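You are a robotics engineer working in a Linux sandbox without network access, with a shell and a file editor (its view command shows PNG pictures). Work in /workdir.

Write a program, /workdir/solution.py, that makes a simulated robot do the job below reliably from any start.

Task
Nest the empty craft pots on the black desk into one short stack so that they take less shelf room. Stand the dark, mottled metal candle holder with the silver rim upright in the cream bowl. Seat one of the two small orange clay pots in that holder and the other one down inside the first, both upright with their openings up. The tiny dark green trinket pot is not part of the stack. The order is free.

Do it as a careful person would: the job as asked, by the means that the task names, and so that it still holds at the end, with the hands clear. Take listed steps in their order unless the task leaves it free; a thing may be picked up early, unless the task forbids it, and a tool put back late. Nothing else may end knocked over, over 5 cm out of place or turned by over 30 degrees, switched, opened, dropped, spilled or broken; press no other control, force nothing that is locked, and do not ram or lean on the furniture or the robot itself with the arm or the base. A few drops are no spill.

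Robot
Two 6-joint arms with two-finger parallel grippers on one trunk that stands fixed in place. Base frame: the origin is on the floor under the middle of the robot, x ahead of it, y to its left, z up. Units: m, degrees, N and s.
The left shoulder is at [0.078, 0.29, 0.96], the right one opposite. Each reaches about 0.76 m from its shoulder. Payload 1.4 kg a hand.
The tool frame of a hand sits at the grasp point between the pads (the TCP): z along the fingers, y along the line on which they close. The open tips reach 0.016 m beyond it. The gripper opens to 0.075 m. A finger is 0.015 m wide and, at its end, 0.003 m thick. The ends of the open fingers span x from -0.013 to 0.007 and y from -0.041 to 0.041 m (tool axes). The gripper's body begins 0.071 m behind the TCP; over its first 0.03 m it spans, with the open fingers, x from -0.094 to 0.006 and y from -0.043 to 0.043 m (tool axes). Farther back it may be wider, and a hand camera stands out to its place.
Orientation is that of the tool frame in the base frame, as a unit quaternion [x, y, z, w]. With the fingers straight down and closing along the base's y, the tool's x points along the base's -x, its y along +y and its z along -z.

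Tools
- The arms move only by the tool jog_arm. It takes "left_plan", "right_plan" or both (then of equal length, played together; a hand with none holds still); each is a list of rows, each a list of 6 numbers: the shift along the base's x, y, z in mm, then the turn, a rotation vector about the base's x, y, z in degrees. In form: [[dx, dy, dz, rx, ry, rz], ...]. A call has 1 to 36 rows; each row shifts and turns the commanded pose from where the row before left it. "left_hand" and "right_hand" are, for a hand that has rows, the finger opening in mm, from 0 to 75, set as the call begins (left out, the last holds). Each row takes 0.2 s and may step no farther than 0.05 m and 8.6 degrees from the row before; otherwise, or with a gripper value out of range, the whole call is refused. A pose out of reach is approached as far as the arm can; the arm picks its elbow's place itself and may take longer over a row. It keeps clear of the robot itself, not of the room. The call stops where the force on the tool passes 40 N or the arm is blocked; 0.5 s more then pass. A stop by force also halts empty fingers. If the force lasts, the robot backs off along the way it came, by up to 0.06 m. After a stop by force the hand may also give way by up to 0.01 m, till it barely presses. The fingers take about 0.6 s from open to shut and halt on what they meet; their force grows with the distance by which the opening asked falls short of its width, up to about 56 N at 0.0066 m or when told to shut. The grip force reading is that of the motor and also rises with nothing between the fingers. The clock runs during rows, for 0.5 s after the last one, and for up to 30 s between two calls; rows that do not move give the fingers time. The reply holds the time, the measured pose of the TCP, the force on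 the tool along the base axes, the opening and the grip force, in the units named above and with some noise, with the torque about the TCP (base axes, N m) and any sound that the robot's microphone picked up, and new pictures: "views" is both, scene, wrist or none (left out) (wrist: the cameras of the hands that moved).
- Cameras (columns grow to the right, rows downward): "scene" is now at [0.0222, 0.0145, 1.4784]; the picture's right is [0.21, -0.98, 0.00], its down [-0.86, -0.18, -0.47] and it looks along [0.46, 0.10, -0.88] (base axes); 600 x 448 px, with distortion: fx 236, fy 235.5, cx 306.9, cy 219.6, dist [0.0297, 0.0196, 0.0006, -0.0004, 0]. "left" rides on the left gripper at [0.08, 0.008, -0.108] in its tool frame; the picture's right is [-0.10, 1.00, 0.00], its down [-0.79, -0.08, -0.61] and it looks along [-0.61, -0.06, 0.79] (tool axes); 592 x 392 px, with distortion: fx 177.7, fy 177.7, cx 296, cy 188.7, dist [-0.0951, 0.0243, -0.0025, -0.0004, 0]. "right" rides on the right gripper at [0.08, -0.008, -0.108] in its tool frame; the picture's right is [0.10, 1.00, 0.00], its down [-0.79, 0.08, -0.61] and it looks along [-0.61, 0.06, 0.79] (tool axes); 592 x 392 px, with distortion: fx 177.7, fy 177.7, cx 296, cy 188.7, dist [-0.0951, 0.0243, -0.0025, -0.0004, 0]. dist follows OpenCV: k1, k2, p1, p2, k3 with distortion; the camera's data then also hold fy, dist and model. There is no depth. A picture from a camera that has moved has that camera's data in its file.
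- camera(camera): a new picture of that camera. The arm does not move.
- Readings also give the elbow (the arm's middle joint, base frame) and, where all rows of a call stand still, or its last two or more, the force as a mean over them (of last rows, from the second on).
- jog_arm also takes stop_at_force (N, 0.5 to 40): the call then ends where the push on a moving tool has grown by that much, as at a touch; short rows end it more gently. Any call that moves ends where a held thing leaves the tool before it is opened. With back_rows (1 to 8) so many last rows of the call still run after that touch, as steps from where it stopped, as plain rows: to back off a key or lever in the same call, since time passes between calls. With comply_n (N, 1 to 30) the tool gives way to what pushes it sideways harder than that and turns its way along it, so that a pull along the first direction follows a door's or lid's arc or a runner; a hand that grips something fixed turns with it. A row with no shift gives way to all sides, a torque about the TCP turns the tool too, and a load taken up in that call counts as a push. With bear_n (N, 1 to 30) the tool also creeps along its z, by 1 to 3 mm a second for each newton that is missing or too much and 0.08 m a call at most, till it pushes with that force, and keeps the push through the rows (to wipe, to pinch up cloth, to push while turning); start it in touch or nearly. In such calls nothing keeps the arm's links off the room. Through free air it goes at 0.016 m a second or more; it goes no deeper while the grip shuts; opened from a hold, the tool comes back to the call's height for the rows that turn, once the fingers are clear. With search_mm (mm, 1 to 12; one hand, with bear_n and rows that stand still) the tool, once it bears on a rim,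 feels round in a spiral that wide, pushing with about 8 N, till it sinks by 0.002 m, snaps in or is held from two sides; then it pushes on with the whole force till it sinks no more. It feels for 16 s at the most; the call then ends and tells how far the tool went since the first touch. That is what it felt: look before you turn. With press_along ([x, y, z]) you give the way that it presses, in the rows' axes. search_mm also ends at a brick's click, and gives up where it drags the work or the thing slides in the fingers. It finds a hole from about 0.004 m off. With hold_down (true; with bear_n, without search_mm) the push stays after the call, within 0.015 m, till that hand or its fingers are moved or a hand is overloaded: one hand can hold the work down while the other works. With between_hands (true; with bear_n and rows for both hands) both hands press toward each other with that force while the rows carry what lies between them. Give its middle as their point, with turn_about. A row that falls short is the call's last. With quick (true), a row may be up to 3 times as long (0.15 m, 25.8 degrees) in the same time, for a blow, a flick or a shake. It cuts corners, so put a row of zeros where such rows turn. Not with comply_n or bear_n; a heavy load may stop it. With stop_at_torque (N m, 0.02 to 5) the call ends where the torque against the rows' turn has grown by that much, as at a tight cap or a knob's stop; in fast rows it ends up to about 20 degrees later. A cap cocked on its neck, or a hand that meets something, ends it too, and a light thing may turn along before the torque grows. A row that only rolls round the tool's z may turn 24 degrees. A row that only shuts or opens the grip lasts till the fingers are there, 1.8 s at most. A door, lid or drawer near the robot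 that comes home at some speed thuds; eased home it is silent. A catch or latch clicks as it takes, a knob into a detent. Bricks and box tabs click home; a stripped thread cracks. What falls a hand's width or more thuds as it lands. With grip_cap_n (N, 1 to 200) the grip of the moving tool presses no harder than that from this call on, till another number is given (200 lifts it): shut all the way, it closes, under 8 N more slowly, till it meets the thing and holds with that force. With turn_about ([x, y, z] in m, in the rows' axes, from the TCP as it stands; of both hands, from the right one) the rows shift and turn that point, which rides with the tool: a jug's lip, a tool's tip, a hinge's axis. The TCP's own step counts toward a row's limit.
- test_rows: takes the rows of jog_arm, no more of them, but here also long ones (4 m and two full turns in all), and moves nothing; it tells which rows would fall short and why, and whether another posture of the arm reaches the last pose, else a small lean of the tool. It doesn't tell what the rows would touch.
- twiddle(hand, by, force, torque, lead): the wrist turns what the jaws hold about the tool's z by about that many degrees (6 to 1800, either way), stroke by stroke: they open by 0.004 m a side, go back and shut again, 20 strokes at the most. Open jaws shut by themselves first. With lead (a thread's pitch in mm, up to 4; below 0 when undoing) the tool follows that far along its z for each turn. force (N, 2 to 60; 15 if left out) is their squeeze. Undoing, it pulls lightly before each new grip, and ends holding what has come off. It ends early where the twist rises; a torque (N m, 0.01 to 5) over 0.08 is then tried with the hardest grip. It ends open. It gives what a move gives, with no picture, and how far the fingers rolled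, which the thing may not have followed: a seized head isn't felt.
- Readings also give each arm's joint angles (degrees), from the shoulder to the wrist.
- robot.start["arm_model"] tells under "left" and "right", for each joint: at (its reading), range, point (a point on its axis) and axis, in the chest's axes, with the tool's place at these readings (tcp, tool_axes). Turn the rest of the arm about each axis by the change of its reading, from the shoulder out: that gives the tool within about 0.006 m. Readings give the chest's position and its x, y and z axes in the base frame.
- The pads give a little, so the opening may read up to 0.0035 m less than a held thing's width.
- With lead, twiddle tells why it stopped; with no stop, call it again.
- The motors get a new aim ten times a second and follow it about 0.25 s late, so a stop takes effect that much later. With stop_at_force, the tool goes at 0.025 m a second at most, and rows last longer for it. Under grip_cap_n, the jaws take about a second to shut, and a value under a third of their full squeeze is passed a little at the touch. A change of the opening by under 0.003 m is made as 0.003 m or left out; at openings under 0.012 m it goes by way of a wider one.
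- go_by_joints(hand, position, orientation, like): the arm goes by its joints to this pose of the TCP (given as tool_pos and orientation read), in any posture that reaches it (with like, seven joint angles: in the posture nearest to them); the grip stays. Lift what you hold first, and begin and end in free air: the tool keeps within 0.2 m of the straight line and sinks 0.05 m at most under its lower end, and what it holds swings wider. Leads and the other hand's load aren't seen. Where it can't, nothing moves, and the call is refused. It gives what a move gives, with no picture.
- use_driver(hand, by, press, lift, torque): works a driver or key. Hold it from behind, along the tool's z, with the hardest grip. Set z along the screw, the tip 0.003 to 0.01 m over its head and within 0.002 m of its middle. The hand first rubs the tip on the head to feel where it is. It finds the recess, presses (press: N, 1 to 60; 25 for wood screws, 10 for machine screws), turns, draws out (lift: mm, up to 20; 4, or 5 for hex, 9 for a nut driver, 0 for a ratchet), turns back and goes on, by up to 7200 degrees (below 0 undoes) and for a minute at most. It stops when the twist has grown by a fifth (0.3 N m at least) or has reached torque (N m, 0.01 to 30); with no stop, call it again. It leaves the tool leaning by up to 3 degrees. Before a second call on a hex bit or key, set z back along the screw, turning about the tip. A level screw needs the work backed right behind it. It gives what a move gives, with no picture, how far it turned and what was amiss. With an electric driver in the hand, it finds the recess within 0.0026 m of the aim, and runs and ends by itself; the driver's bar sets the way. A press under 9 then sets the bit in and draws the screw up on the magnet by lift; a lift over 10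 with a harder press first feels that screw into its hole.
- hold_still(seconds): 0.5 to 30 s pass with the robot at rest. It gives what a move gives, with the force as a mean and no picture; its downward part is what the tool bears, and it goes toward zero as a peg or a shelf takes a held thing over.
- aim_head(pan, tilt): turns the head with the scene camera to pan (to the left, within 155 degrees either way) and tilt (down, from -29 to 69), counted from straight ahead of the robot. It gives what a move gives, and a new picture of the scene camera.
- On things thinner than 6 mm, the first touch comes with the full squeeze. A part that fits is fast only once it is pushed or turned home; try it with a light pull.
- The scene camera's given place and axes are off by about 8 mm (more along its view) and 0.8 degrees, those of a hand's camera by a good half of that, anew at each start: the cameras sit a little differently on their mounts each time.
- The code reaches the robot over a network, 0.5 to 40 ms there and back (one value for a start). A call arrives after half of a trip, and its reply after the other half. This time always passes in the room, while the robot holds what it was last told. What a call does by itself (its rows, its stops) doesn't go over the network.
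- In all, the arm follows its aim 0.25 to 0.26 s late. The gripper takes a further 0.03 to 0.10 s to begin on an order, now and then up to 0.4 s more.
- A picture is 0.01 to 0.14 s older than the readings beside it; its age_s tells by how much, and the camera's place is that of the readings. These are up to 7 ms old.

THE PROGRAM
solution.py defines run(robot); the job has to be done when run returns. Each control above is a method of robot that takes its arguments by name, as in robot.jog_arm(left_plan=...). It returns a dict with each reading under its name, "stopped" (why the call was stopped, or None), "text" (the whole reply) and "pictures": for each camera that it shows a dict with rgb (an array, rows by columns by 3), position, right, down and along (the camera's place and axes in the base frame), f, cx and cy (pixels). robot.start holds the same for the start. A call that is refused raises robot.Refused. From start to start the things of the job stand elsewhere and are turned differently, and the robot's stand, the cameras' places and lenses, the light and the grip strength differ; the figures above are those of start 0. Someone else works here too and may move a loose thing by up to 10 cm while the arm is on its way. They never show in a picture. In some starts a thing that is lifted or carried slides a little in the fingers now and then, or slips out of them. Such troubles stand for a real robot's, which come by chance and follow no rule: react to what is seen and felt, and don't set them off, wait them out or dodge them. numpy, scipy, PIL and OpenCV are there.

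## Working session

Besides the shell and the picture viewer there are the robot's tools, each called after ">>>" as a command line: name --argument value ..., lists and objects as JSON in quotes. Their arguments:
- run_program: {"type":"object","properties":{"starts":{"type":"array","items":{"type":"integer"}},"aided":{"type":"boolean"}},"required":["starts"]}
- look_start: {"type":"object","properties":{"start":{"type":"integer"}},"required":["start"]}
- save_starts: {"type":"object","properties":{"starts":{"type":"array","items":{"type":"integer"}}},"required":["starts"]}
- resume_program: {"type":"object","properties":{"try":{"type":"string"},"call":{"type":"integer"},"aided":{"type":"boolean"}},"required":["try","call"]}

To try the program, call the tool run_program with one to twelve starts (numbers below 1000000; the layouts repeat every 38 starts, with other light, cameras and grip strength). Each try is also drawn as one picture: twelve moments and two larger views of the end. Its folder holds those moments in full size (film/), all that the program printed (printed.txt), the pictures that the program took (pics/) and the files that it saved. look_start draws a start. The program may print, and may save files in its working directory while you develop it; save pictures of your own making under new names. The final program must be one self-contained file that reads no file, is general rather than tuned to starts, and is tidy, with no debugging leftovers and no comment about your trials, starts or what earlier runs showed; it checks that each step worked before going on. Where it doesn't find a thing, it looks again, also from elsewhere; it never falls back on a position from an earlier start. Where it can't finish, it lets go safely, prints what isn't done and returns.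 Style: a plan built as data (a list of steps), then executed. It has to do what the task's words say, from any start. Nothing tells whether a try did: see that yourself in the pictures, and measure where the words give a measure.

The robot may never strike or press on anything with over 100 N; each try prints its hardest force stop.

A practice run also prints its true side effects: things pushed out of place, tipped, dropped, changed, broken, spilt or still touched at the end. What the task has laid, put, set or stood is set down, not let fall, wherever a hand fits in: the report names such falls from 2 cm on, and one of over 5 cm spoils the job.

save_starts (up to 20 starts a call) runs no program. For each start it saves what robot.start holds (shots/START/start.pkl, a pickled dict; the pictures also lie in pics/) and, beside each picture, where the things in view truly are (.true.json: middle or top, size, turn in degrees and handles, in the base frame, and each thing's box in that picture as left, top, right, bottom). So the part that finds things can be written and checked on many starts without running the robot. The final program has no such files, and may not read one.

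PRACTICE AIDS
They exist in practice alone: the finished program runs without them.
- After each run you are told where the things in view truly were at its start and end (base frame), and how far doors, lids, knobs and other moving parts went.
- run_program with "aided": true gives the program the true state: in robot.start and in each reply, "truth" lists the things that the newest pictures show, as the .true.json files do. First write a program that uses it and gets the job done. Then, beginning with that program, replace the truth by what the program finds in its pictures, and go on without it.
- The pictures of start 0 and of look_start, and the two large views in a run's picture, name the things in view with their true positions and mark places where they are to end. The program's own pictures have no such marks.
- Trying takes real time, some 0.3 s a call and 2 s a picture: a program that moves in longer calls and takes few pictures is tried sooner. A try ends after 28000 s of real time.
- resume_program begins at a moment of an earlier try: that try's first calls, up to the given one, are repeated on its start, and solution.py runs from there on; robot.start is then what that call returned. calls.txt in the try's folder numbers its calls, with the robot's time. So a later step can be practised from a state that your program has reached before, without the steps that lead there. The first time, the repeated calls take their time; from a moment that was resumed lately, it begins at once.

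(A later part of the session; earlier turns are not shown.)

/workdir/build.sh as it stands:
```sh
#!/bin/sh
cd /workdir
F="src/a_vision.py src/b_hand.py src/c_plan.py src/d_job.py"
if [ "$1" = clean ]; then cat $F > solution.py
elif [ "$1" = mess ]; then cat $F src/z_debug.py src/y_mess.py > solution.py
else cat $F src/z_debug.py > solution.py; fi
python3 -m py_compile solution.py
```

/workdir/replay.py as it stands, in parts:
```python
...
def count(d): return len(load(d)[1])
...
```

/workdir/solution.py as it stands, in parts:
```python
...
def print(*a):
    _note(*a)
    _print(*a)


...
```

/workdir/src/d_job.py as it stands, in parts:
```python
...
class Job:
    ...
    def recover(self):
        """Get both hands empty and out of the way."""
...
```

```bash
cd /workdir && mkdir -p old/v14 && cp src/*.py old/v14/ && ./build.sh clean && wc -l solution.py && python3 - <<'E'
import ast,re
src=open('/workdir/solution.py').read()
t=ast.parse(src)
names=[n.name for n in ast.walk(t) if isinstance(n,(ast.FunctionDef,ast.ClassDef))]+[x.id for n in t.body if isinstance(n,ast.Assign) for tt in n.targets for x in ast.walk(tt) if isinstance(x,ast.Name)]
print('unused:',[n for n in set(names) if len(re.findall(r'\b'+n+r'\b',src))<2])
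print('long:',[i+1 for i,l in enumerate(src.split('\n')) if len(l)>120])
print([w for w in ('truth','open(','pickle','debug','TODO') if w in src])
E
sed -n '/^    # -- planning/,$p' solution.py
```

```text
1442 solution.py
unused: ['run']
long: []
[]
    # -- planning

    def handy(self, thing, count, hands):
        """Free spots for a thing, well apart, that lie nearest to these hands."""
        chosen = []
        for spot_ in sorted(self.spots, key=lambda s: max(apart(s, hand.base) for hand in hands)):
            if len(chosen) < count and clearance(spot_, thing, self.things) > 0.04:
                chosen += [spot_] * all(apart(spot_, other) > 0.05 for other in chosen)
        return chosen

    def rightings(self, thing):
        """Lists of steps that stand a toppled thing up, at once or after laying it down anew."""
        spots = [s for hands in (self.hands, self.hands[:1], self.hands[1:]) for s in self.handy(thing, 2, hands)]
        yield from ([Step(thing, spot=s)] for s in spots)
        if not any(t.on is thing for t in self.things):
            for spot_ in spots:
                for yaw in range(0, 360, 45):
                    yield [Step(thing, spot=spot_, axis=leaning(yaw, thing.shape.lying)), Step(thing, spot=spot_)]

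    def stackings(self):
        """Lists of steps that finish the stack.  The pots go into the holder while it stands
        on the desk, because the bowl may be too far away to reach down into it there.
        A bowl that is out of reach is fetched to within a little of where it first stood.
        A pot that has caught at a slant in the other one is seated anew."""
        bowl, holder, top = self.bowl, self.holder, self.topmost(self.holder)
        loose = [pot for pot in self.pots if not pot.on]
        askew = bool(not loose and (top.tilt > TOPPLED or angle(top.axis, holder.axis) > 7))
        nearest = min(self.hands, key=lambda hand: apart(self.home, hand.base))
        too_far = np.clip(apart(self.home, nearest.base) - 0.69, 0, 0.03)
        clearings = [[(pot, s)] for pot in loose for hand in self.hands for s in self.handy(pot, 2, [hand])]
        stagings = [[]] * (not (askew and holder.on)) + [[(holder, s)] for s in self.handy(holder, 8, self.hands)]
        fetchings = [[], [(bowl, self.home - too_far * heading(nearest.bearing(self.home)))]]
        for clearing, fetching, staging, backward in product([[]] + clearings, fetchings, stagings, (1, -1)):
            order = loose[::backward]
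            yield ([Step(thing, spot=s) for thing, s in clearing + staging]
                   + [Step(pot, base) for pot, base in zip(order, [top] + order)]
                   + [Step(top, top.on)] * askew
                   + [Step(thing, spot=s) for thing, s in fetching]
                   + [Step(holder, bowl)] * bool(staging or not holder.on))

    def plan(self):
        """The cheapest list of steps from the present state."""
        toppled = [t for t in [self.holder] + self.pots if t.tilt > TOPPLED and (t is self.holder or not t.on)]
        best, lowest = None, np.inf
        for steps in self.rightings(toppled[0]) if toppled else self.stackings():
            cost = rehearse(steps, self.hands, self.things, lowest)
            if cost < lowest:
                best, lowest = steps, cost
        if best is None:
            raise Setback("no arm can get at everything")
        return best

    # -- doing

    def see(self, hand, thing, span):
        """Look at a thing, and more widely if it is not found at once."""
        for width in (span, span + 16):
            seen = hand.look(self.things, thing, width)
            if hand.load and not hand.holds:
                raise Setback(f"the {hand.load.name} has slipped out of the fingers")
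            if not thing or thing in seen or thing.root in seen:
                return seen
        raise Setback(f"the {thing.root.name} is not where it was")

    def aim(self, step):
        """Choose the way and the turn for a step anew, now that the thing's place is better known."""
        if rehearse([step], [step.hand], self.things) == np.inf:
            raise Setback(f"the {step.thing.name} cannot be reached")
        return step.way, stance(step.hand, step.way.take, step.thing, obstacles(self.things, step.thing),
                                HOVER, step.way.turns)[1]

    def take(self, step):
        hand, thing = step.hand, step.thing

        def pose(lift, aside=0.0, back=0.0):
            pos, rot = way.take.pose(thing, yaw)
            way_in = (way.retreat(thing, yaw) - UP) * min(lift, 0.025)
            return pos + UP * lift + way_in + aside * rot[:, 1] - back * rot[:, 2] * [1, 1, 0], rot

        def close_in(lift, tries):
            hand.reach(*pose(lift), way.play, 0.01, tries, borne=10, heavy=bool(way.haul))

        def off():
            return (pose(0)[0] - hand.pos) @ hand.rot

        def watch(span):
            self.see(hand, thing, span)
            if apart(thing.pos, aimed_at) > 0.025:
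                raise Setback(f"the {thing.name} has been moved")

        way, yaw = self.aim(step)
        hand.go(*pose(HOVER, back=0.05), 0.035, opening=way.take.opening)
        self.see(hand, thing, 36)
        (way, yaw), aimed_at = self.aim(step), thing.pos
        if np.linalg.norm(rotvec(pose(0)[1] @ hand.rot.T)) > 0.25 or abs(hand.opening - way.take.opening) > 0.002:
            hand.go(*pose(HOVER), 0.025, opening=way.take.opening)
            watch(24)
        round_pots = 0.005 * np.sign(way.take.pos[1]) * any(t.on is thing for t in self.things)
        for _ in range(3):
            hand.reach(*pose(0.05, round_pots), 0.002, 0.015)
            watch(14)
            if round_pots:
                hand.reach(*pose(0.028, round_pots), 0.002, 0.01, 2)
            close_in(0.025, 6)
            close_in(0, 2)
            if thing.tilt < TOPPLED:
                watch(12)
            if np.linalg.norm(off()) < 5 * way.play:
                break
            hand.withdraw(way.retreat(thing, yaw), 0.03)
        else:
            raise Setback(f"the fingers do not get round the {thing.name}")
        if np.linalg.norm(off()) > way.play + 0.0005:
            close_in(0, 2)
        slack = off() * [1, 0, 1]
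        for grip in way.haul:
            hand.haul(*grip.pose(thing, yaw), grip.opening)
        hand.jog([STILL] * 7, opening=0, grip_cap_n=40 if thing.shape is POT else 200)
        if not (0.0008 < hand.opening < 0.014 if way.pinches else 0.03 < hand.opening < 0.06):
            hand.set_fingers(way.take.opening)
            hand.withdraw(way.retreat(thing, yaw), 0.03)
            raise Setback(f"the fingers did not shut on the {thing.name}")
        thing.on, hand.load, hand.planned = None, thing, way.hold
        hand.held = replace(thing, pos=slack - way.hold.pos @ way.hold.rot, axis=UP @ way.hold.rot)
        hand.carry(self.things)

    def approach(self, step):
        """The cost, the turn and the lean with which the load is best brought to its goal."""
        hand, shape = step.hand, step.thing.shape
        goal, around = step.goal(step.base), obstacles(self.things, step.thing, step.base)
        options = []
        for lean in (0, 3, 6, 9, 12, -4, -8):
            cost, yaw = stance(hand, hand.grip.leaned(lean, shape), goal, around, 0.06,
                               STRAIGHT if shape is BOWL else ALL_ROUND)
            options.append((cost + abs(lean) / 3, yaw, lean))
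        return min(options, key=lambda option: option[0])

    def set_down(self, step):
        hand, thing, base = step.hand, step.thing, step.base

        def goal():
            return step.goal(base)

        def settle():
            _, turn_, lean_ = self.approach(step)
            if turn_ is None:
                raise Setback(f"the place for the {thing.name} cannot be reached")
            return turn_, lean_

        def pose(lift):
            pos, rot = hand.grip.leaned(lean, thing.shape).pose(goal(), yaw)
            room_for_finger = 0.002 * unit((goal().pos - pos) * [1, 1, 0]) * (base is self.holder)
            return pos + UP * lift + room_for_finger, rot

        over = max(t.body[:, 2].max() for t in obstacles(self.things, thing)) + 0.02
        hand.withdraw(UP, max(over - thing.body[:, 2].min(), 0.01), 0.012)
        self.see(hand, None, 20)
        yaw, lean = settle()
        level = goal().body[:, 2].min()
        hand.go(*pose(over - level), 0.02)
        self.see(hand, base, 28)
        yaw, lean = settle()
        if base and base.root.top[2] - level > 0.04:
            hand.reach(*pose(base.root.top[2] - level + 0.008), 0.003, 0.012)
        for allowed in (0.007, 0.009, 0.012):
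            hand.reach(*pose(0.034), 0.002, 0.012)
            self.see(hand, base, 12)
            hand.reach(*pose(0.027), 0.0012 if base else 0.003, 0.01)
            hand.lower(*pose(0), *((0.0015, 0.01) if base else (0.004, 0.019)))
            self.see(hand, base, 8)
            if thing.middle[2] - goal().middle[2] < (allowed if base else 0.025):
                break
            hand.withdraw(UP, 0.015)
        else:
            raise Setback(f"the {thing.name} does not go down")
        hand.set_fingers(hand.opening + 0.01)
        hand.load, thing.on = None, base
        thing.move(replace(goal(), pos=goal().pos + (thing.middle - goal().middle) * [1, 1, 0]), self.things)
        if thing.tilt > TOPPLED and hand.opening < 0.03:
            hand.withdraw(thing.axis, 0.03)
        hand.withdraw(UP, 0.075)

    def check(self, step):
        """See that the thing, and the pot on top of it, sit where they should."""
        seen = self.see(step.hand, step.thing, 14)
        for thing in (step.thing, self.topmost(step.thing)):
            if thing not in seen:
                raise Setback(f"the {thing.name} is not seen in its place")

    def execute(self, steps):
        for step, following in zip(steps, steps[1:] + [None]):
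            try:
                self.take(step)
            except Setback:
                step.hand.balked += [step.hand.rot] * int(step.thing.tilt > TOPPLED)
                raise
            for hand in self.hands:
                hand.balked.clear()
            self.set_down(step)
            self.check(step)
            if not following or following.hand is not step.hand:
                self.park(step.hand)

    def put_away(self, hand):
        """Put the load on the desk, as far as may be from all else, which may have been moved."""
        load = hand.load

        def cost(step):
            crowded = 30 * max(0.12 - clearance(step.spot, load, self.things), 0)
            return self.approach(step)[0] + apart(step.spot, load.pos) + crowded + angle(step.axis, UP)

        axes = [UP] + [leaning(yaw, load.shape.lying) for yaw in range(0, 360, 45)] * int(load.tilt > 45)
        spots = self.handy(load, 40, [hand])
        self.set_down(min((Step(load, spot=s, axis=axis, hand=hand) for s in spots for axis in axes), key=cost))

    def recover(self):
        """Get both hands empty and out of the way."""
        for hand in self.hands:
            if hand.load:
                hand.jog([STILL] * 5)
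                hand.carry(self.things)
            if hand.holds:
                self.put_away(hand)
            hand.load = None
            if hand.opening < 0.011:
                hand.set_fingers(0.014)
            self.park(hand)

    def let_go(self):
        """Lower what is still held until it rests, open the fingers and draw the arms back."""
        with suppress(Setback):
            self.recover()
        for hand in self.hands:
            if hand.holds:
                hand.carry(self.things)
                with suppress(Setback):
                    hand.go(hand.pos - UP * (hand.load.body[:, 2].min() - DESK), hand.rot, 0.006, stop_at_force=20)
            with suppress(Setback):
                hand.set_fingers(hand.opening + 0.01)
                self.park(hand)

    def work(self, disturbed):
        while self.unprepared:
            self.prepare(self.unprepared[0])
            self.unprepared.pop(0)
        self.recover()
        self.survey(disturbed)
        for _ in range(4):
            if self.undone():
                self.execute(self.plan())
        view = View(self.robot.aim_head(pan=HEAD_POSES[0][0], tilt=HEAD_POSES[0][1])["pictures"]["scene"])
        if self.undone() or not self.locate(view) or self.undone():
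            raise Setback("the stack is not in order")

    def finish(self):
        for round_ in range(ROUNDS):
            try:
                return self.work(disturbed=round_ > 0)
            except (Setback, self.robot.Refused, ValueError) as setback:
                print("Setback:", setback)
        raise Impasse("; ".join(self.undone()) or "the stack could not be seen to be in order")


def run(robot):
    job = Job(robot)
    try:
        job.finish()
        print("Done: both pots are nested in the holder, and the holder stands in the bowl.")
    except Impasse as impasse:
        job.let_go()
        print("Not done:", impasse)
```

```bash
cd /workdir && python3 - <<'E'
p='src/d_job.py';s=open(p).read()
a='''        with suppress(Setback):
            self.recover()
'''
assert s.count(a)==1
s=s.replace(a,'''        with suppress(Setback, ValueError):
            self.recover()
''')
open(p,'w').write(s)
E
./build.sh clean && python3 -c "import solution" && md5sum solution.py && cp solution.py old/v14/solution_clean.py
```

```text
6714e3f26768aa22483eae137dae379a  solution.py
```

>>> run_program --starts '[228,229,230,231,232,233,234,235,236,237,238,239]' --aided false

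```text
start 228: the program ran to its end; ended at 345 s after 210 calls; force stops 0; side effects: none; picture: runs/024_start228/film.png
truly, at the start (base frame, m): votive holder middle [0.665, -0.056, 0.771], turned 109.0 degrees; sorting bowl middle [0.539, 0.188, 0.762], turned -6.0 degrees; small clay pot middle [0.542, -0.031, 0.763], turned 15.0 degrees; small clay pot middle [0.378, 0.333, 0.763], turned 70.0 degrees; trinket pot lid middle [0.444, 0.447, 0.781], turned -45.0 degrees; trinket pot middle [0.444, 0.447, 0.757], turned -45.0 degrees
truly, at the end (base frame, m): votive holder middle [0.539, 0.188, 0.78], turned 144.0 degrees; sorting bowl middle [0.539, 0.188, 0.762], turned -6.0 degrees; small clay pot middle [0.536, 0.185, 0.802], turned 56.0 degrees; small clay pot middle [0.536, 0.185, 0.776], turned 59.0 degrees; trinket pot lid middle [0.444, 0.447, 0.781], turned -45.0 degrees; trinket pot middle [0.444, 0.447, 0.757], turned -45.0 degrees
Setback: stopped in row 8 (right hand): the held thing left the tool; the commanded pose is now the measured one
Done: both pots are nested in the holder, and the holder stands in the bowl.

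start 229: the program ran to its end; ended at 303 s after 195 calls; force stops 0; side effects: none; picture: runs/024_start229/film.png
truly, at the start (base frame, m): votive holder middle [0.622, -0.181, 0.771], turned -126.0 degrees; sorting bowl middle [0.609, 0.146, 0.762], turned 88.0 degrees; small clay pot middle [0.544, -0.037, 0.763], turned -167.0 degrees; small clay pot middle [0.436, 0.185, 0.763], turned 156.0 degrees; trinket pot lid middle [0.522, 0.311, 0.781], turned -45.0 degrees; trinket pot middle [0.522, 0.311, 0.757], turned -45.0 degrees
truly, at the end (base frame, m): votive holder middle [0.609, 0.145, 0.78], turned -57.0 degrees; sorting bowl middle [0.61, 0.146, 0.762], turned 88.0 degrees; small clay pot middle [0.618, 0.149, 0.802], turned -149.0 degrees; small clay pot middle [0.617, 0.149, 0.776], turned 155.0 degrees; trinket pot lid middle [0.522, 0.311, 0.781], turned -45.0 degrees; trinket pot middle [0.522, 0.311, 0.757], turned -45.0 degrees
Setback: stopped in row 2 (left hand): the held thing left the tool; the commanded pose is now the measured one
Done: both pots are nested in the holder, and the holder stands in the bowl.

start 230: the program ran to its end; ended at 436 s after 232 calls; force stops 0; side effects: none; picture: runs/024_start230/film.png
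truly, at the start (base frame, m): votive holder middle [0.508, -0.103, 0.771], turned 172.0 degrees; sorting bowl middle [0.694, -0.107, 0.762], turned -75.0 degrees; small clay pot middle [0.451, 0.024, 0.763], turned -67.0 degrees; small clay pot middle [0.682, 0.083, 0.763], turned -28.0 degrees
truly, at the end (base frame, m): votive holder middle [0.694, -0.109, 0.78], turned 167.0 degrees; sorting bowl middle [0.695, -0.108, 0.762], turned -75.0 degrees; small clay pot middle [0.702, -0.111, 0.776], turned -151.0 degrees; small clay pot middle [0.702, -0.11, 0.802], turned -48.0 degrees
truly, parts that move: printer head clean button slides from 0 (shut) to 3 (open) mm: -0 at the start, -0 to -0 on the way, -0 at the end
Setback: stopped in row 9 (right hand): the held thing left the tool; the commanded pose is now the measured one
Setback: the holder is not where it was
Done: both pots are nested in the holder, and the holder stands in the bowl.

start 231: the program ran to its end; ended at 380 s after 261 calls; force stops 0; side effects: none; picture: runs/024_start231/film.png
truly, at the start (base frame, m): votive holder middle [0.82, -0.186, 0.771], turned -154.0 degrees; sorting bowl middle [0.684, 0.0, 0.762], turned 141.0 degrees; small clay pot middle [0.605, -0.155, 0.763], turned -22.0 degrees; small clay pot middle [0.637, 0.137, 0.763], turned -99.0 degrees
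truly, at the end (base frame, m): votive holder middle [0.684, 0.0, 0.78], turned -133.0 degrees; sorting bowl middle [0.684, 0.0, 0.762], turned 141.0 degrees; small clay pot middle [0.695, 0.005, 0.776], turned -11.0 degrees; small clay pot middle [0.692, 0.005, 0.803], turned -131.0 degrees
Done: both pots are nested in the holder, and the holder stands in the bowl.

start 232: the program ran to its end; ended at 354 s after 233 calls; force stops 0; side effects: none; picture: runs/024_start232/film.png
truly, at the start (base frame, m): votive holder middle [0.728, -0.128, 0.771], turned -119.0 degrees; sorting bowl middle [0.755, 0.174, 0.762], turned 138.0 degrees; small clay pot middle [0.564, 0.061, 0.763], turned 118.0 degrees; small clay pot middle [0.441, 0.177, 0.763], turned -24.0 degrees; trinket pot lid middle [0.546, 0.404, 0.781], turned -45.0 degrees; trinket pot middle [0.546, 0.404, 0.757], turned -45.0 degrees
truly, at the end (base frame, m): votive holder middle [0.756, 0.175, 0.78], turned -6.0 degrees; sorting bowl middle [0.755, 0.174, 0.762], turned 138.0 degrees; small clay pot middle [0.753, 0.167, 0.802], turned 172.0 degrees; small clay pot middle [0.755, 0.169, 0.775], turned 36.0 degrees; trinket pot lid middle [0.546, 0.404, 0.781], turned -45.0 degrees; trinket pot middle [0.546, 0.404, 0.757], turned -45.0 degrees
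Setback: the holder has slipped out of the fingers
Done: both pots are nested in the holder, and the holder stands in the bowl.

start 233: the program ran to its end; ended at 416 s after 266 calls; force stops 0; side effects: none; picture: runs/024_start233/film.png
truly, at the start (base frame, m): votive holder middle [0.696, -0.238, 0.771], turned -106.0 degrees; sorting bowl middle [0.648, -0.023, 0.762], turned -160.0 degrees; small clay pot middle [0.402, -0.017, 0.763], turned -117.0 degrees; small clay pot middle [0.515, 0.182, 0.763], turned -8.0 degrees; trinket pot lid middle [0.472, 0.26, 0.781], turned -45.0 degrees; trinket pot middle [0.472, 0.26, 0.757], turned -45.0 degrees
truly, at the end (base frame, m): votive holder middle [0.649, -0.022, 0.78], turned -67.0 degrees; sorting bowl middle [0.648, -0.023, 0.762], turned -160.0 degrees; small clay pot middle [0.653, -0.025, 0.776], turned -96.0 degrees; small clay pot middle [0.651, -0.026, 0.802], turned -114.0 degrees; trinket pot lid middle [0.471, 0.26, 0.781], turned -44.0 degrees; trinket pot middle [0.471, 0.26, 0.757], turned -43.0 degrees
Setback: stopped in row 10 (left hand): the held thing left the tool; the commanded pose is now the measured one
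Done: both pots are nested in the holder, and the holder stands in the bowl.

start 234: the program ran to its end; ended at 201 s after 136 calls; force stops 0; side effects: none; picture: runs/024_start234/film.png
truly, at the start (base frame, m): votive holder middle [0.571, -0.207, 0.771], turned -89.0 degrees; sorting bowl middle [0.52, 0.109, 0.762], turned -127.0 degrees; small clay pot middle [0.326, 0.07, 0.763], turned 114.0 degrees; small clay pot middle [0.377, 0.194, 0.763], turned 169.0 degrees; trinket pot lid middle [0.63, 0.3, 0.781], turned -90.0 degrees; trinket pot middle [0.63, 0.3, 0.757], turned -90.0 degrees
truly, at the end (base frame, m): votive holder middle [0.52, 0.11, 0.78], turned -77.0 degrees; sorting bowl middle [0.52, 0.109, 0.762], turned -127.0 degrees; small clay pot middle [0.519, 0.111, 0.776], turned 74.0 degrees; small clay pot middle [0.519, 0.112, 0.802], turned 138.0 degrees
Done: both pots are nested in the holder, and the holder stands in the bowl.

start 235: the program ran to its end; ended at 220 s after 160 calls; force stops 0; side effects: none; picture: runs/024_start235/film.png
truly, at the start (base frame, m): votive holder middle [0.556, -0.243, 0.771], turned -159.0 degrees; sorting bowl middle [0.619, 0.052, 0.762], turned -79.0 degrees; small clay pot middle [0.497, -0.098, 0.763], turned -177.0 degrees; small clay pot middle [0.56, 0.198, 0.763], turned 101.0 degrees
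truly, at the end (base frame, m): votive holder middle [0.62, 0.053, 0.78], turned -124.0 degrees; sorting bowl middle [0.62, 0.053, 0.762], turned -79.0 degrees; small clay pot middle [0.628, 0.05, 0.776], turned -146.0 degrees; small clay pot middle [0.627, 0.049, 0.802], turned 100.0 degrees
Done: both pots are nested in the holder, and the holder stands in the bowl.

start 236: the program ran to its end; ended at 321 s after 183 calls; force stops 0; side effects: none; picture: runs/024_start236/film.png
truly, at the start (base frame, m): votive holder middle [0.538, -0.09, 0.771], turned -142.0 degrees; sorting bowl middle [0.723, 0.02, 0.762], turned 133.0 degrees; small clay pot middle [0.399, 0.053, 0.763], turned -170.0 degrees; small clay pot middle [0.495, 0.251, 0.763], turned -23.0 degrees
truly, at the end (base frame, m): votive holder middle [0.724, 0.02, 0.78], turned -146.0 degrees; sorting bowl middle [0.723, 0.02, 0.762], turned 133.0 degrees; small clay pot middle [0.725, 0.026, 0.776], turned 176.0 degrees; small clay pot middle [0.724, 0.026, 0.803], turned -58.0 degrees
Setback: stopped in row 9 (right hand): the held thing left the tool; the commanded pose is now the measured one
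Done: both pots are nested in the holder, and the holder stands in the bowl.

start 237: the program ran to its end; ended at 200 s after 146 calls; force stops 0; side effects: none; picture: runs/024_start237/film.png
truly, at the start (base frame, m): votive holder middle [0.563, 0.058, 0.771], turned -123.0 degrees; sorting bowl middle [0.621, 0.24, 0.762], turned 48.0 degrees; small clay pot middle [0.433, -0.028, 0.763], turned 72.0 degrees; small clay pot middle [0.453, 0.212, 0.763], turned -39.0 degrees; trinket pot lid middle [0.389, 0.431, 0.781], turned -45.0 degrees; trinket pot middle [0.389, 0.431, 0.757], turned -45.0 degrees
truly, at the end (base frame, m): votive holder middle [0.621, 0.24, 0.78], turned -101.0 degrees; sorting bowl middle [0.621, 0.24, 0.762], turned 48.0 degrees; small clay pot middle [0.62, 0.249, 0.776], turned 105.0 degrees; small clay pot middle [0.62, 0.25, 0.802], turned -30.0 degrees; trinket pot lid middle [0.389, 0.431, 0.781], turned -45.0 degrees; trinket pot middle [0.389, 0.431, 0.757], turned -45.0 degrees
Done: both pots are nested in the holder, and the holder stands in the bowl.

start 238: the program ran to its end; ended at 281 s after 191 calls; force stops 0; side effects: none; picture: runs/024_start238/film.png
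truly, at the start (base frame, m): votive holder middle [0.767, -0.022, 0.771], turned 58.0 degrees; sorting bowl middle [0.753, 0.193, 0.762], turned 138.0 degrees; small clay pot middle [0.636, 0.021, 0.763], turned 133.0 degrees; small clay pot middle [0.617, 0.223, 0.763], turned -125.0 degrees
truly, at the end (base frame, m): votive holder middle [0.753, 0.193, 0.78], turned 89.0 degrees; sorting bowl middle [0.753, 0.193, 0.762], turned 138.0 degrees; small clay pot middle [0.756, 0.186, 0.802], turned 175.0 degrees; small clay pot middle [0.756, 0.187, 0.776], turned -130.0 degrees; trinket pot lid middle [0.617, 0.405, 0.781], turned -45.0 degrees; trinket pot middle [0.617, 0.405, 0.757], turned -45.0 degrees
Done: both pots are nested in the holder, and the holder stands in the bowl.

start 239: the program ran to its end; ended at 281 s after 180 calls; force stops 0; side effects: none; picture: runs/024_start239/film.png
truly, at the start (base frame, m): votive holder middle [0.724, -0.008, 0.771], turned 158.0 degrees; sorting bowl middle [0.551, 0.194, 0.762], turned 127.0 degrees; small clay pot middle [0.54, -0.017, 0.763], turned 15.0 degrees; small clay pot middle [0.401, 0.344, 0.763], turned 114.0 degrees; trinket pot lid middle [0.474, 0.488, 0.781], turned -45.0 degrees; trinket pot middle [0.474, 0.488, 0.757], turned -45.0 degrees
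truly, at the end (base frame, m): votive holder middle [0.549, 0.195, 0.78], turned -126.0 degrees; sorting bowl middle [0.551, 0.194, 0.762], turned 127.0 degrees; small clay pot middle [0.547, 0.189, 0.802], turned 65.0 degrees; small clay pot middle [0.544, 0.189, 0.776], turned 113.0 degrees; trinket pot lid middle [0.474, 0.488, 0.781], turned -45.0 degrees; trinket pot middle [0.474, 0.488, 0.757], turned -45.0 degrees
Done: both pots are nested in the holder, and the holder stands in the bowl.
```

```bash
cd /workdir && md5sum solution.py && ls runs | tail -15 && ls runs/024_start228 | head
```

```text
6714e3f26768aa22483eae137dae379a  solution.py
023_start26
023_start30
023_start9
024_start228
024_start229
024_start230
024_start231
024_start232
024_start233
024_start234
024_start235
024_start236
024_start237
024_start238
024_start239
calls.txt
film
film.png
pics
printed.txt
solution.py
```

View /workdir/runs/024_start230/film.png

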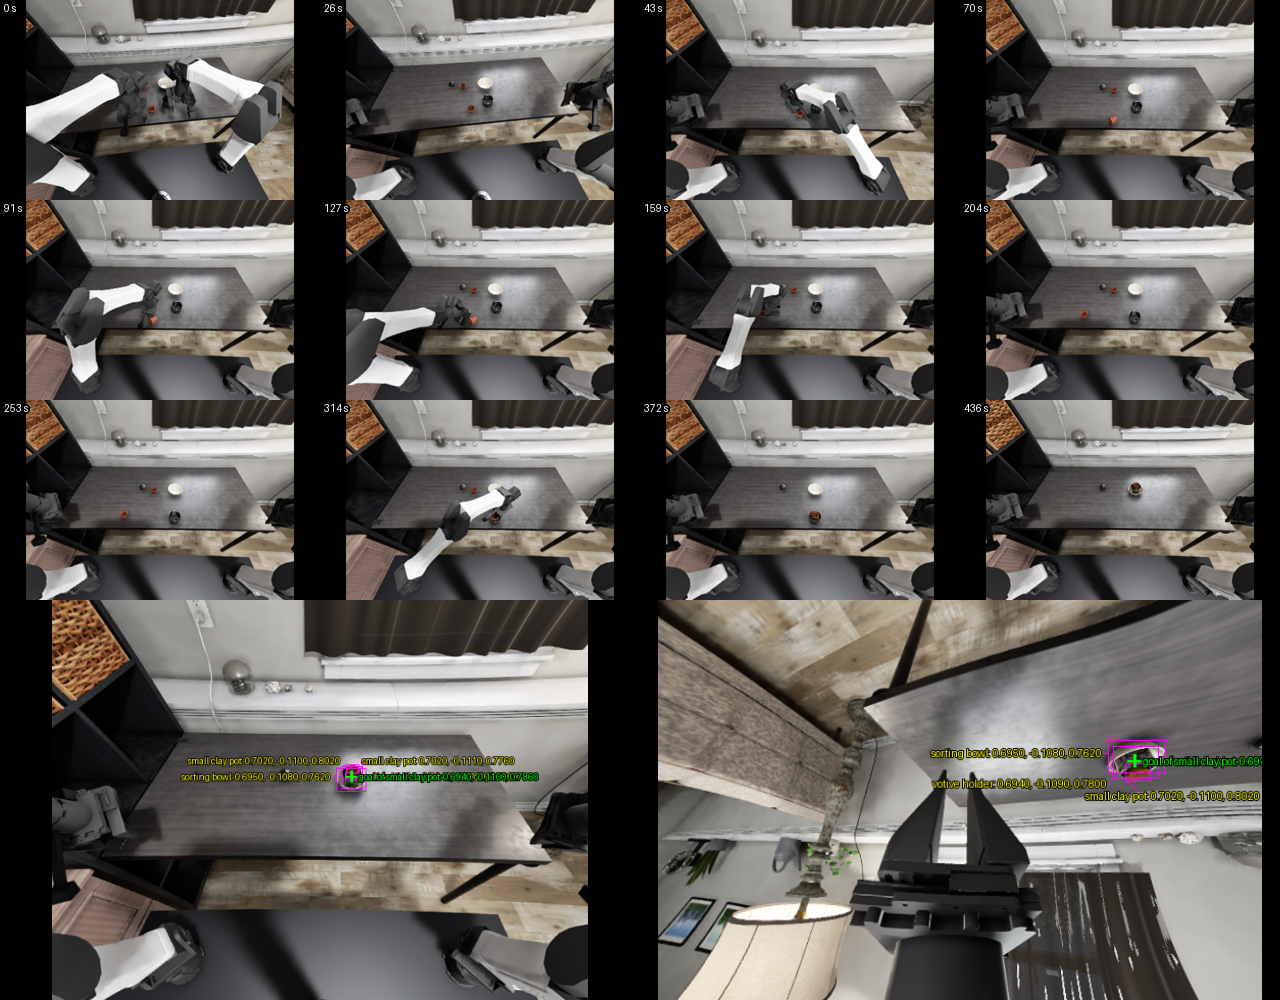

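```bash
cd /workdir && for s in 228 229 230 231 232 233 234 235 236 237 238 239; do echo "== $s"; cat runs/024_start$s/printed.txt | head -12; done
```

```text
== 228
Setback: stopped in row 8 (right hand): the held thing left the tool; the commanded pose is now the measured one
Done: both pots are nested in the holder, and the holder stands in the bowl.
== 229
Setback: stopped in row 2 (left hand): the held thing left the tool; the commanded pose is now the measured one
Done: both pots are nested in the holder, and the holder stands in the bowl.
== 230
Setback: stopped in row 9 (right hand): the held thing left the tool; the commanded pose is now the measured one
Setback: the holder is not where it was
Done: both pots are nested in the holder, and the holder stands in the bowl.
== 231
Done: both pots are nested in the holder, and the holder stands in the bowl.
== 232
Setback: the holder has slipped out of the fingers
Done: both pots are nested in the holder, and the holder stands in the bowl.
== 233
Setback: stopped in row 10 (left hand): the held thing left the tool; the commanded pose is now the measured one
Done: both pots are nested in the holder, and the holder stands in the bowl.
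== 234
Done: both pots are nested in the holder, and the holder stands in the bowl.
== 235
Done: both pots are nested in the holder, and the holder stands in the bowl.
== 236
Setback: stopped in row 9 (right hand): the held thing left the tool; the commanded pose is now the measured one
Done: both pots are nested in the holder, and the holder stands in the bowl.
== 237
Done: both pots are nested in the holder, and the holder stands in the bowl.
== 238
Done: both pots are nested in the holder, and the holder stands in the bowl.
== 239
Done: both pots are nested in the holder, and the holder stands in the bowl.
```

>>> run_program --starts '[240,241,242,243,244,245,246,247,248,249,250,251]'

```text
start 240: the program ran to its end; ended at 980 s after 302 calls; force stops 0; side effects: none; picture: runs/025_start240/film.png
truly, at the start (base frame, m): votive holder middle [0.803, -0.16, 0.771], turned -71.0 degrees; sorting bowl middle [0.706, 0.074, 0.762], turned 103.0 degrees; small clay pot middle [0.66, -0.126, 0.763], turned 97.0 degrees; small clay pot middle [0.598, -0.011, 0.763], turned -139.0 degrees; trinket pot lid middle [0.613, 0.207, 0.781], turned -45.0 degrees; trinket pot middle [0.613, 0.207, 0.757], turned -45.0 degrees
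truly, at the end (base frame, m): votive holder middle [0.833, -0.148, 0.771], turned -59.0 degrees; sorting bowl middle [0.706, 0.074, 0.762], turned 103.0 degrees; small clay pot middle [0.66, -0.126, 0.763], turned 97.0 degrees; small clay pot middle [0.354, 0.23, 0.763], turned -109.0 degrees
Setback: the fingers did not shut on the holder
Setback: stopped in row 24 (right hand): the arm was blocked (hand on something outside); the commanded pose is now the measured one
Setback: no arm can get at everything
Setback: no arm can get at everything
Setback: no arm can get at everything
Setback: no arm can get at everything
Setback: no arm can get at everything
Setback: no arm can get at everything
Setback: no arm can get at everything
Setback: no arm can get at everything
Setback: no arm can get at everything
Setback: no arm can get at everything
Setback: no arm can get at everything
Setback: no arm can get at everything
Setback: no arm can get at everything
Setback: no arm can get at everything
Not done: the holder is not upright in the bowl; the first pot is not upright in the holder; the second pot is not upright in the first

start 241: the program ran to its end; ended at 1111 s after 340 calls; force stops 0; side effects: votive tipped; picture: runs/025_start241/film.png
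truly, at the start (base frame, m): votive holder middle [0.718, -0.04, 0.771], turned -153.0 degrees; sorting bowl middle [0.598, 0.324, 0.762], turned 139.0 degrees; small clay pot middle [0.423, -0.011, 0.763], turned 6.0 degrees; small clay pot middle [0.39, 0.309, 0.763], turned 50.0 degrees; trinket pot lid middle [0.46, 0.431, 0.781], turned -45.0 degrees; trinket pot middle [0.46, 0.431, 0.757], turned -45.0 degrees
truly, at the end (base frame, m): votive holder middle [0.889, -0.2, 0.78], turned 175.0 degrees; sorting bowl middle [0.598, 0.324, 0.762], turned 139.0 degrees; small clay pot middle [0.423, -0.011, 0.763], turned 6.0 degrees; small clay pot middle [0.39, 0.309, 0.763], turned 50.0 degrees; trinket pot lid middle [0.46, 0.431, 0.781], turned -45.0 degrees; trinket pot middle [0.46, 0.431, 0.757], turned -45.0 degrees
Setback: the holder is not where it was
Setback: stopped in row 2 (right hand): the held thing left the tool; the commanded pose is now the measured one
Setback: the holder cannot be reached
Setback: no arm can get at everything
Setback: no arm can get at everything
Setback: the holder cannot be reached
Setback: the holder cannot be reached
Setback: no arm can get at everything
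Setback: the holder cannot be reached
Setback: the holder is not where it was
Setback: the holder is not where it was
Setback: no arm can get at everything
Setback: the holder is not where it was
Setback: no arm can get at everything
Setback: no arm can get at everything
Setback: no arm can get at everything
Not done: the holder is not upright in the bowl; the first pot is not upright in the holder; the second pot is not upright in the first

start 242: the program ran to its end; ended at 229 s after 151 calls; force stops 0; side effects: none; picture: runs/025_start242/film.png
truly, at the start (base frame, m): votive holder middle [0.508, -0.208, 0.771], turned 158.0 degrees; sorting bowl middle [0.729, 0.081, 0.762], turned 176.0 degrees; small clay pot middle [0.572, -0.053, 0.763], turned -119.0 degrees; small clay pot middle [0.69, 0.229, 0.763], turned 128.0 degrees
truly, at the end (base frame, m): votive holder middle [0.73, 0.081, 0.78], turned -157.0 degrees; sorting bowl middle [0.73, 0.081, 0.762], turned 176.0 degrees; small clay pot middle [0.732, 0.079, 0.776], turned -50.0 degrees; small clay pot middle [0.731, 0.079, 0.802], turned 126.0 degrees
Done: both pots are nested in the holder, and the holder stands in the bowl.

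start 243: the program ran to its end; ended at 397 s after 242 calls; force stops 0; side effects: none; picture: runs/025_start243/film.png
truly, at the start (base frame, m): votive holder middle [0.692, 0.088, 0.771], turned -171.0 degrees; sorting bowl middle [0.674, 0.265, 0.762], turned -134.0 degrees; small clay pot middle [0.501, 0.029, 0.763], turned 89.0 degrees; small clay pot middle [0.421, 0.367, 0.763], turned -80.0 degrees; trinket pot lid middle [0.454, 0.437, 0.781], turned -45.0 degrees; trinket pot middle [0.454, 0.437, 0.757], turned -45.0 degrees
truly, at the end (base frame, m): votive holder middle [0.675, 0.265, 0.78], turned -159.0 degrees; sorting bowl middle [0.674, 0.265, 0.762], turned -134.0 degrees; small clay pot middle [0.673, 0.274, 0.802], turned 106.0 degrees; small clay pot middle [0.675, 0.274, 0.776], turned -133.0 degrees; trinket pot lid middle [0.454, 0.437, 0.781], turned -45.0 degrees; trinket pot middle [0.454, 0.437, 0.757], turned -45.0 degrees
Setback: the pot is not where it was
Setback: stopped in row 8 (left hand): the held thing left the tool; the commanded pose is now the measured one
Done: both pots are nested in the holder, and the holder stands in the bowl.

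start 244: the program ran to its end; ended at 281 s after 169 calls; force stops 0; side effects: none; picture: runs/025_start244/film.png
truly, at the start (base frame, m): votive holder middle [0.462, -0.162, 0.771], turned -7.0 degrees; sorting bowl middle [0.604, -0.028, 0.762], turned 61.0 degrees; small clay pot middle [0.43, 0.091, 0.763], turned 180.0 degrees; small clay pot middle [0.589, 0.221, 0.763], turned -19.0 degrees
truly, at the end (base frame, m): votive holder middle [0.604, -0.028, 0.78], turned 4.0 degrees; sorting bowl middle [0.604, -0.028, 0.762], turned 62.0 degrees; small clay pot middle [0.611, -0.035, 0.776], turned 157.0 degrees; small clay pot middle [0.612, -0.035, 0.802], turned -36.0 degrees
Setback: the pot is not where it was
Done: both pots are nested in the holder, and the holder stands in the bowl.

start 245: the program ran to its end; ended at 238 s after 168 calls; force stops 0; side effects: none; picture: runs/025_start245/film.png
truly, at the start (base frame, m): votive holder middle [0.589, -0.184, 0.771], turned 143.0 degrees; sorting bowl middle [0.544, -0.005, 0.762], turned 119.0 degrees; small clay pot middle [0.358, 0.07, 0.763], turned -3.0 degrees; small clay pot middle [0.498, 0.304, 0.763], turned -177.0 degrees; trinket pot lid middle [0.632, 0.3, 0.781], turned -90.0 degrees; trinket pot middle [0.632, 0.3, 0.757], turned -90.0 degrees
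truly, at the end (base frame, m): votive holder middle [0.544, -0.005, 0.78], turned -158.0 degrees; sorting bowl middle [0.544, -0.005, 0.762], turned 119.0 degrees; small clay pot middle [0.541, -0.009, 0.776], turned 35.0 degrees; small clay pot middle [0.541, -0.009, 0.802], turned 161.0 degrees
Done: both pots are nested in the holder, and the holder stands in the bowl.

start 246: the program ran to its end; ended at 1017 s after 261 calls; force stops 0; side effects: votive tipped; picture: runs/025_start246/film.png
truly, at the start (base frame, m): votive holder middle [0.78, -0.193, 0.771], turned -55.0 degrees; sorting bowl middle [0.676, 0.144, 0.762], turned 44.0 degrees; small clay pot middle [0.605, -0.068, 0.763], turned -28.0 degrees; small clay pot middle [0.528, 0.008, 0.763], turned 67.0 degrees; trinket pot lid middle [0.571, 0.25, 0.781], turned -45.0 degrees; trinket pot middle [0.571, 0.25, 0.757], turned -45.0 degrees
truly, at the end (base frame, m): votive holder middle [0.779, 0.075, 0.78], turned -112.0 degrees; sorting bowl middle [0.676, 0.144, 0.762], turned 44.0 degrees; small clay pot middle [0.605, -0.068, 0.763], turned -28.0 degrees; small clay pot middle [0.528, 0.008, 0.763], turned 67.0 degrees; trinket pot lid middle [0.571, 0.25, 0.781], turned -45.0 degrees; trinket pot middle [0.571, 0.25, 0.757], turned -45.0 degrees
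Setback: the fingers did not shut on the holder
Setback: no arm can get at everything
Setback: no arm can get at everything
Setback: no arm can get at everything
Setback: no arm can get at everything
Setback: no arm can get at everything
Setback: no arm can get at everything
Setback: no arm can get at everything
Setback: no arm can get at everything
Setback: no arm can get at everything
Setback: no arm can get at everything
Setback: no arm can get at everything
Setback: no arm can get at everything
Setback: no arm can get at everything
Setback: no arm can get at everything
Setback: no arm can get at everything
Not done: the holder is not upright in the bowl; the first pot is not upright in the holder; the second pot is not upright in the first

start 247: the program ran to its end; ended at 300 s after 191 calls; force stops 0; side effects: none; picture: runs/025_start247/film.png
truly, at the start (base frame, m): votive holder middle [0.806, -0.137, 0.771], turned 166.0 degrees; sorting bowl middle [0.743, 0.191, 0.762], turned 172.0 degrees; small clay pot middle [0.582, -0.067, 0.763], turned 158.0 degrees; small clay pot middle [0.547, 0.057, 0.763], turned 115.0 degrees; trinket pot lid middle [0.568, 0.357, 0.781], turned -45.0 degrees; trinket pot middle [0.568, 0.357, 0.757], turned -45.0 degrees
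truly, at the end (base frame, m): votive holder middle [0.744, 0.191, 0.78], turned -133.0 degrees; sorting bowl middle [0.743, 0.19, 0.762], turned 172.0 degrees; small clay pot middle [0.74, 0.198, 0.802], turned -158.0 degrees; small clay pot middle [0.741, 0.198, 0.776], turned 100.0 degrees; trinket pot lid middle [0.568, 0.357, 0.781], turned -45.0 degrees; trinket pot middle [0.568, 0.357, 0.757], turned -45.0 degrees; pebble middle [0.559, 0.815, 0.939], turned -105.0 degrees; pebble middle [0.559, 0.815, 0.922], turned -175.0 degrees
Done: both pots are nested in the holder, and the holder stands in the bowl.

start 248: the program ran to its end; ended at 280 s after 189 calls; force stops 0; side effects: none; picture: runs/025_start248/film.png
truly, at the start (base frame, m): votive holder middle [0.505, -0.189, 0.771], turned 32.0 degrees; sorting bowl middle [0.631, 0.018, 0.762], turned -31.0 degrees; small clay pot middle [0.373, 0.028, 0.763], turned -66.0 degrees; small clay pot middle [0.505, 0.254, 0.763], turned -108.0 degrees
truly, at the end (base frame, m): votive holder middle [0.632, 0.018, 0.78], turned 86.0 degrees; sorting bowl middle [0.631, 0.018, 0.762], turned -32.0 degrees; small clay pot middle [0.634, 0.017, 0.776], turned -60.0 degrees; small clay pot middle [0.632, 0.017, 0.802], turned -132.0 degrees
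Setback: the pot is not where it was
Done: both pots are nested in the holder, and the holder stands in the bowl.

start 249: the program ran to its end; ended at 246 s after 174 calls; force stops 0; side effects: none; picture: runs/025_start249/film.png
truly, at the start (base frame, m): votive holder middle [0.62, -0.179, 0.771], turned -109.0 degrees; sorting bowl middle [0.666, 0.089, 0.762], turned 180.0 degrees; small clay pot middle [0.446, 0.027, 0.763], turned -1.0 degrees; small clay pot middle [0.437, 0.241, 0.763], turned -12.0 degrees
truly, at the end (base frame, m): votive holder middle [0.666, 0.089, 0.78], turned -42.0 degrees; sorting bowl middle [0.666, 0.089, 0.762], turned 180.0 degrees; small clay pot middle [0.661, 0.083, 0.776], turned 47.0 degrees; small clay pot middle [0.661, 0.084, 0.802], turned -17.0 degrees
Done: both pots are nested in the holder, and the holder stands in the bowl.

start 250: the program ran to its end; ended at 248 s after 172 calls; force stops 0; side effects: none; picture: runs/025_start250/film.png
truly, at the start (base frame, m): votive holder middle [0.558, -0.146, 0.771], turned 104.0 degrees; sorting bowl middle [0.588, 0.139, 0.762], turned -169.0 degrees; small clay pot middle [0.407, 0.014, 0.763], turned -179.0 degrees; small clay pot middle [0.52, 0.308, 0.763], turned 159.0 degrees
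truly, at the end (base frame, m): votive holder middle [0.588, 0.139, 0.78], turned 139.0 degrees; sorting bowl middle [0.588, 0.139, 0.762], turned -169.0 degrees; small clay pot middle [0.595, 0.143, 0.776], turned -160.0 degrees; small clay pot middle [0.594, 0.143, 0.802], turned 144.0 degrees
truly, parts that move: printer head clean button slides from 0 (shut) to 3 (open) mm: -0 at the start, -0 to -0 on the way, -0 at the end; printer test page button slides from 0 (shut) to 3 (open) mm: -0 at the start, -0 to -0 on the way, -0 at the end
Done: both pots are nested in the holder, and the holder stands in the bowl.

start 251: the program ran to its end; ended at 233 s after 159 calls; force stops 0; side effects: votive is still touched; picture: runs/025_start251/film.png
truly, at the start (base frame, m): votive holder middle [0.484, -0.293, 0.771], turned 81.0 degrees; sorting bowl middle [0.655, -0.043, 0.762], turned -105.0 degrees; small clay pot middle [0.468, -0.169, 0.763], turned 112.0 degrees; small clay pot middle [0.599, 0.125, 0.763], turned 180.0 degrees
truly, at the end (base frame, m): votive holder middle [0.271, 0.452, 0.98], turned -153.0 degrees; sorting bowl middle [0.655, -0.043, 0.762], turned -105.0 degrees; small clay pot middle [0.28, 0.45, 0.975], turned -126.0 degrees; small clay pot middle [0.28, 0.449, 1.002], turned -116.0 degrees; rattan basket middle [0.466, 0.788, 1.25], turned 0.0 degrees
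truly, parts that move: printer head clean button slides from 0 (shut) to 3 (open) mm: -0 at the start, -0 to -0 on the way, -0 at the end; printer ink door turns from 0 (shut) to 90 (open) degrees: -0 at the start, -0 to -0 on the way, -0 at the end
Setback: the holder is not where it was
Not done: the stack is unfinished, because not all of its things are to be seen
```

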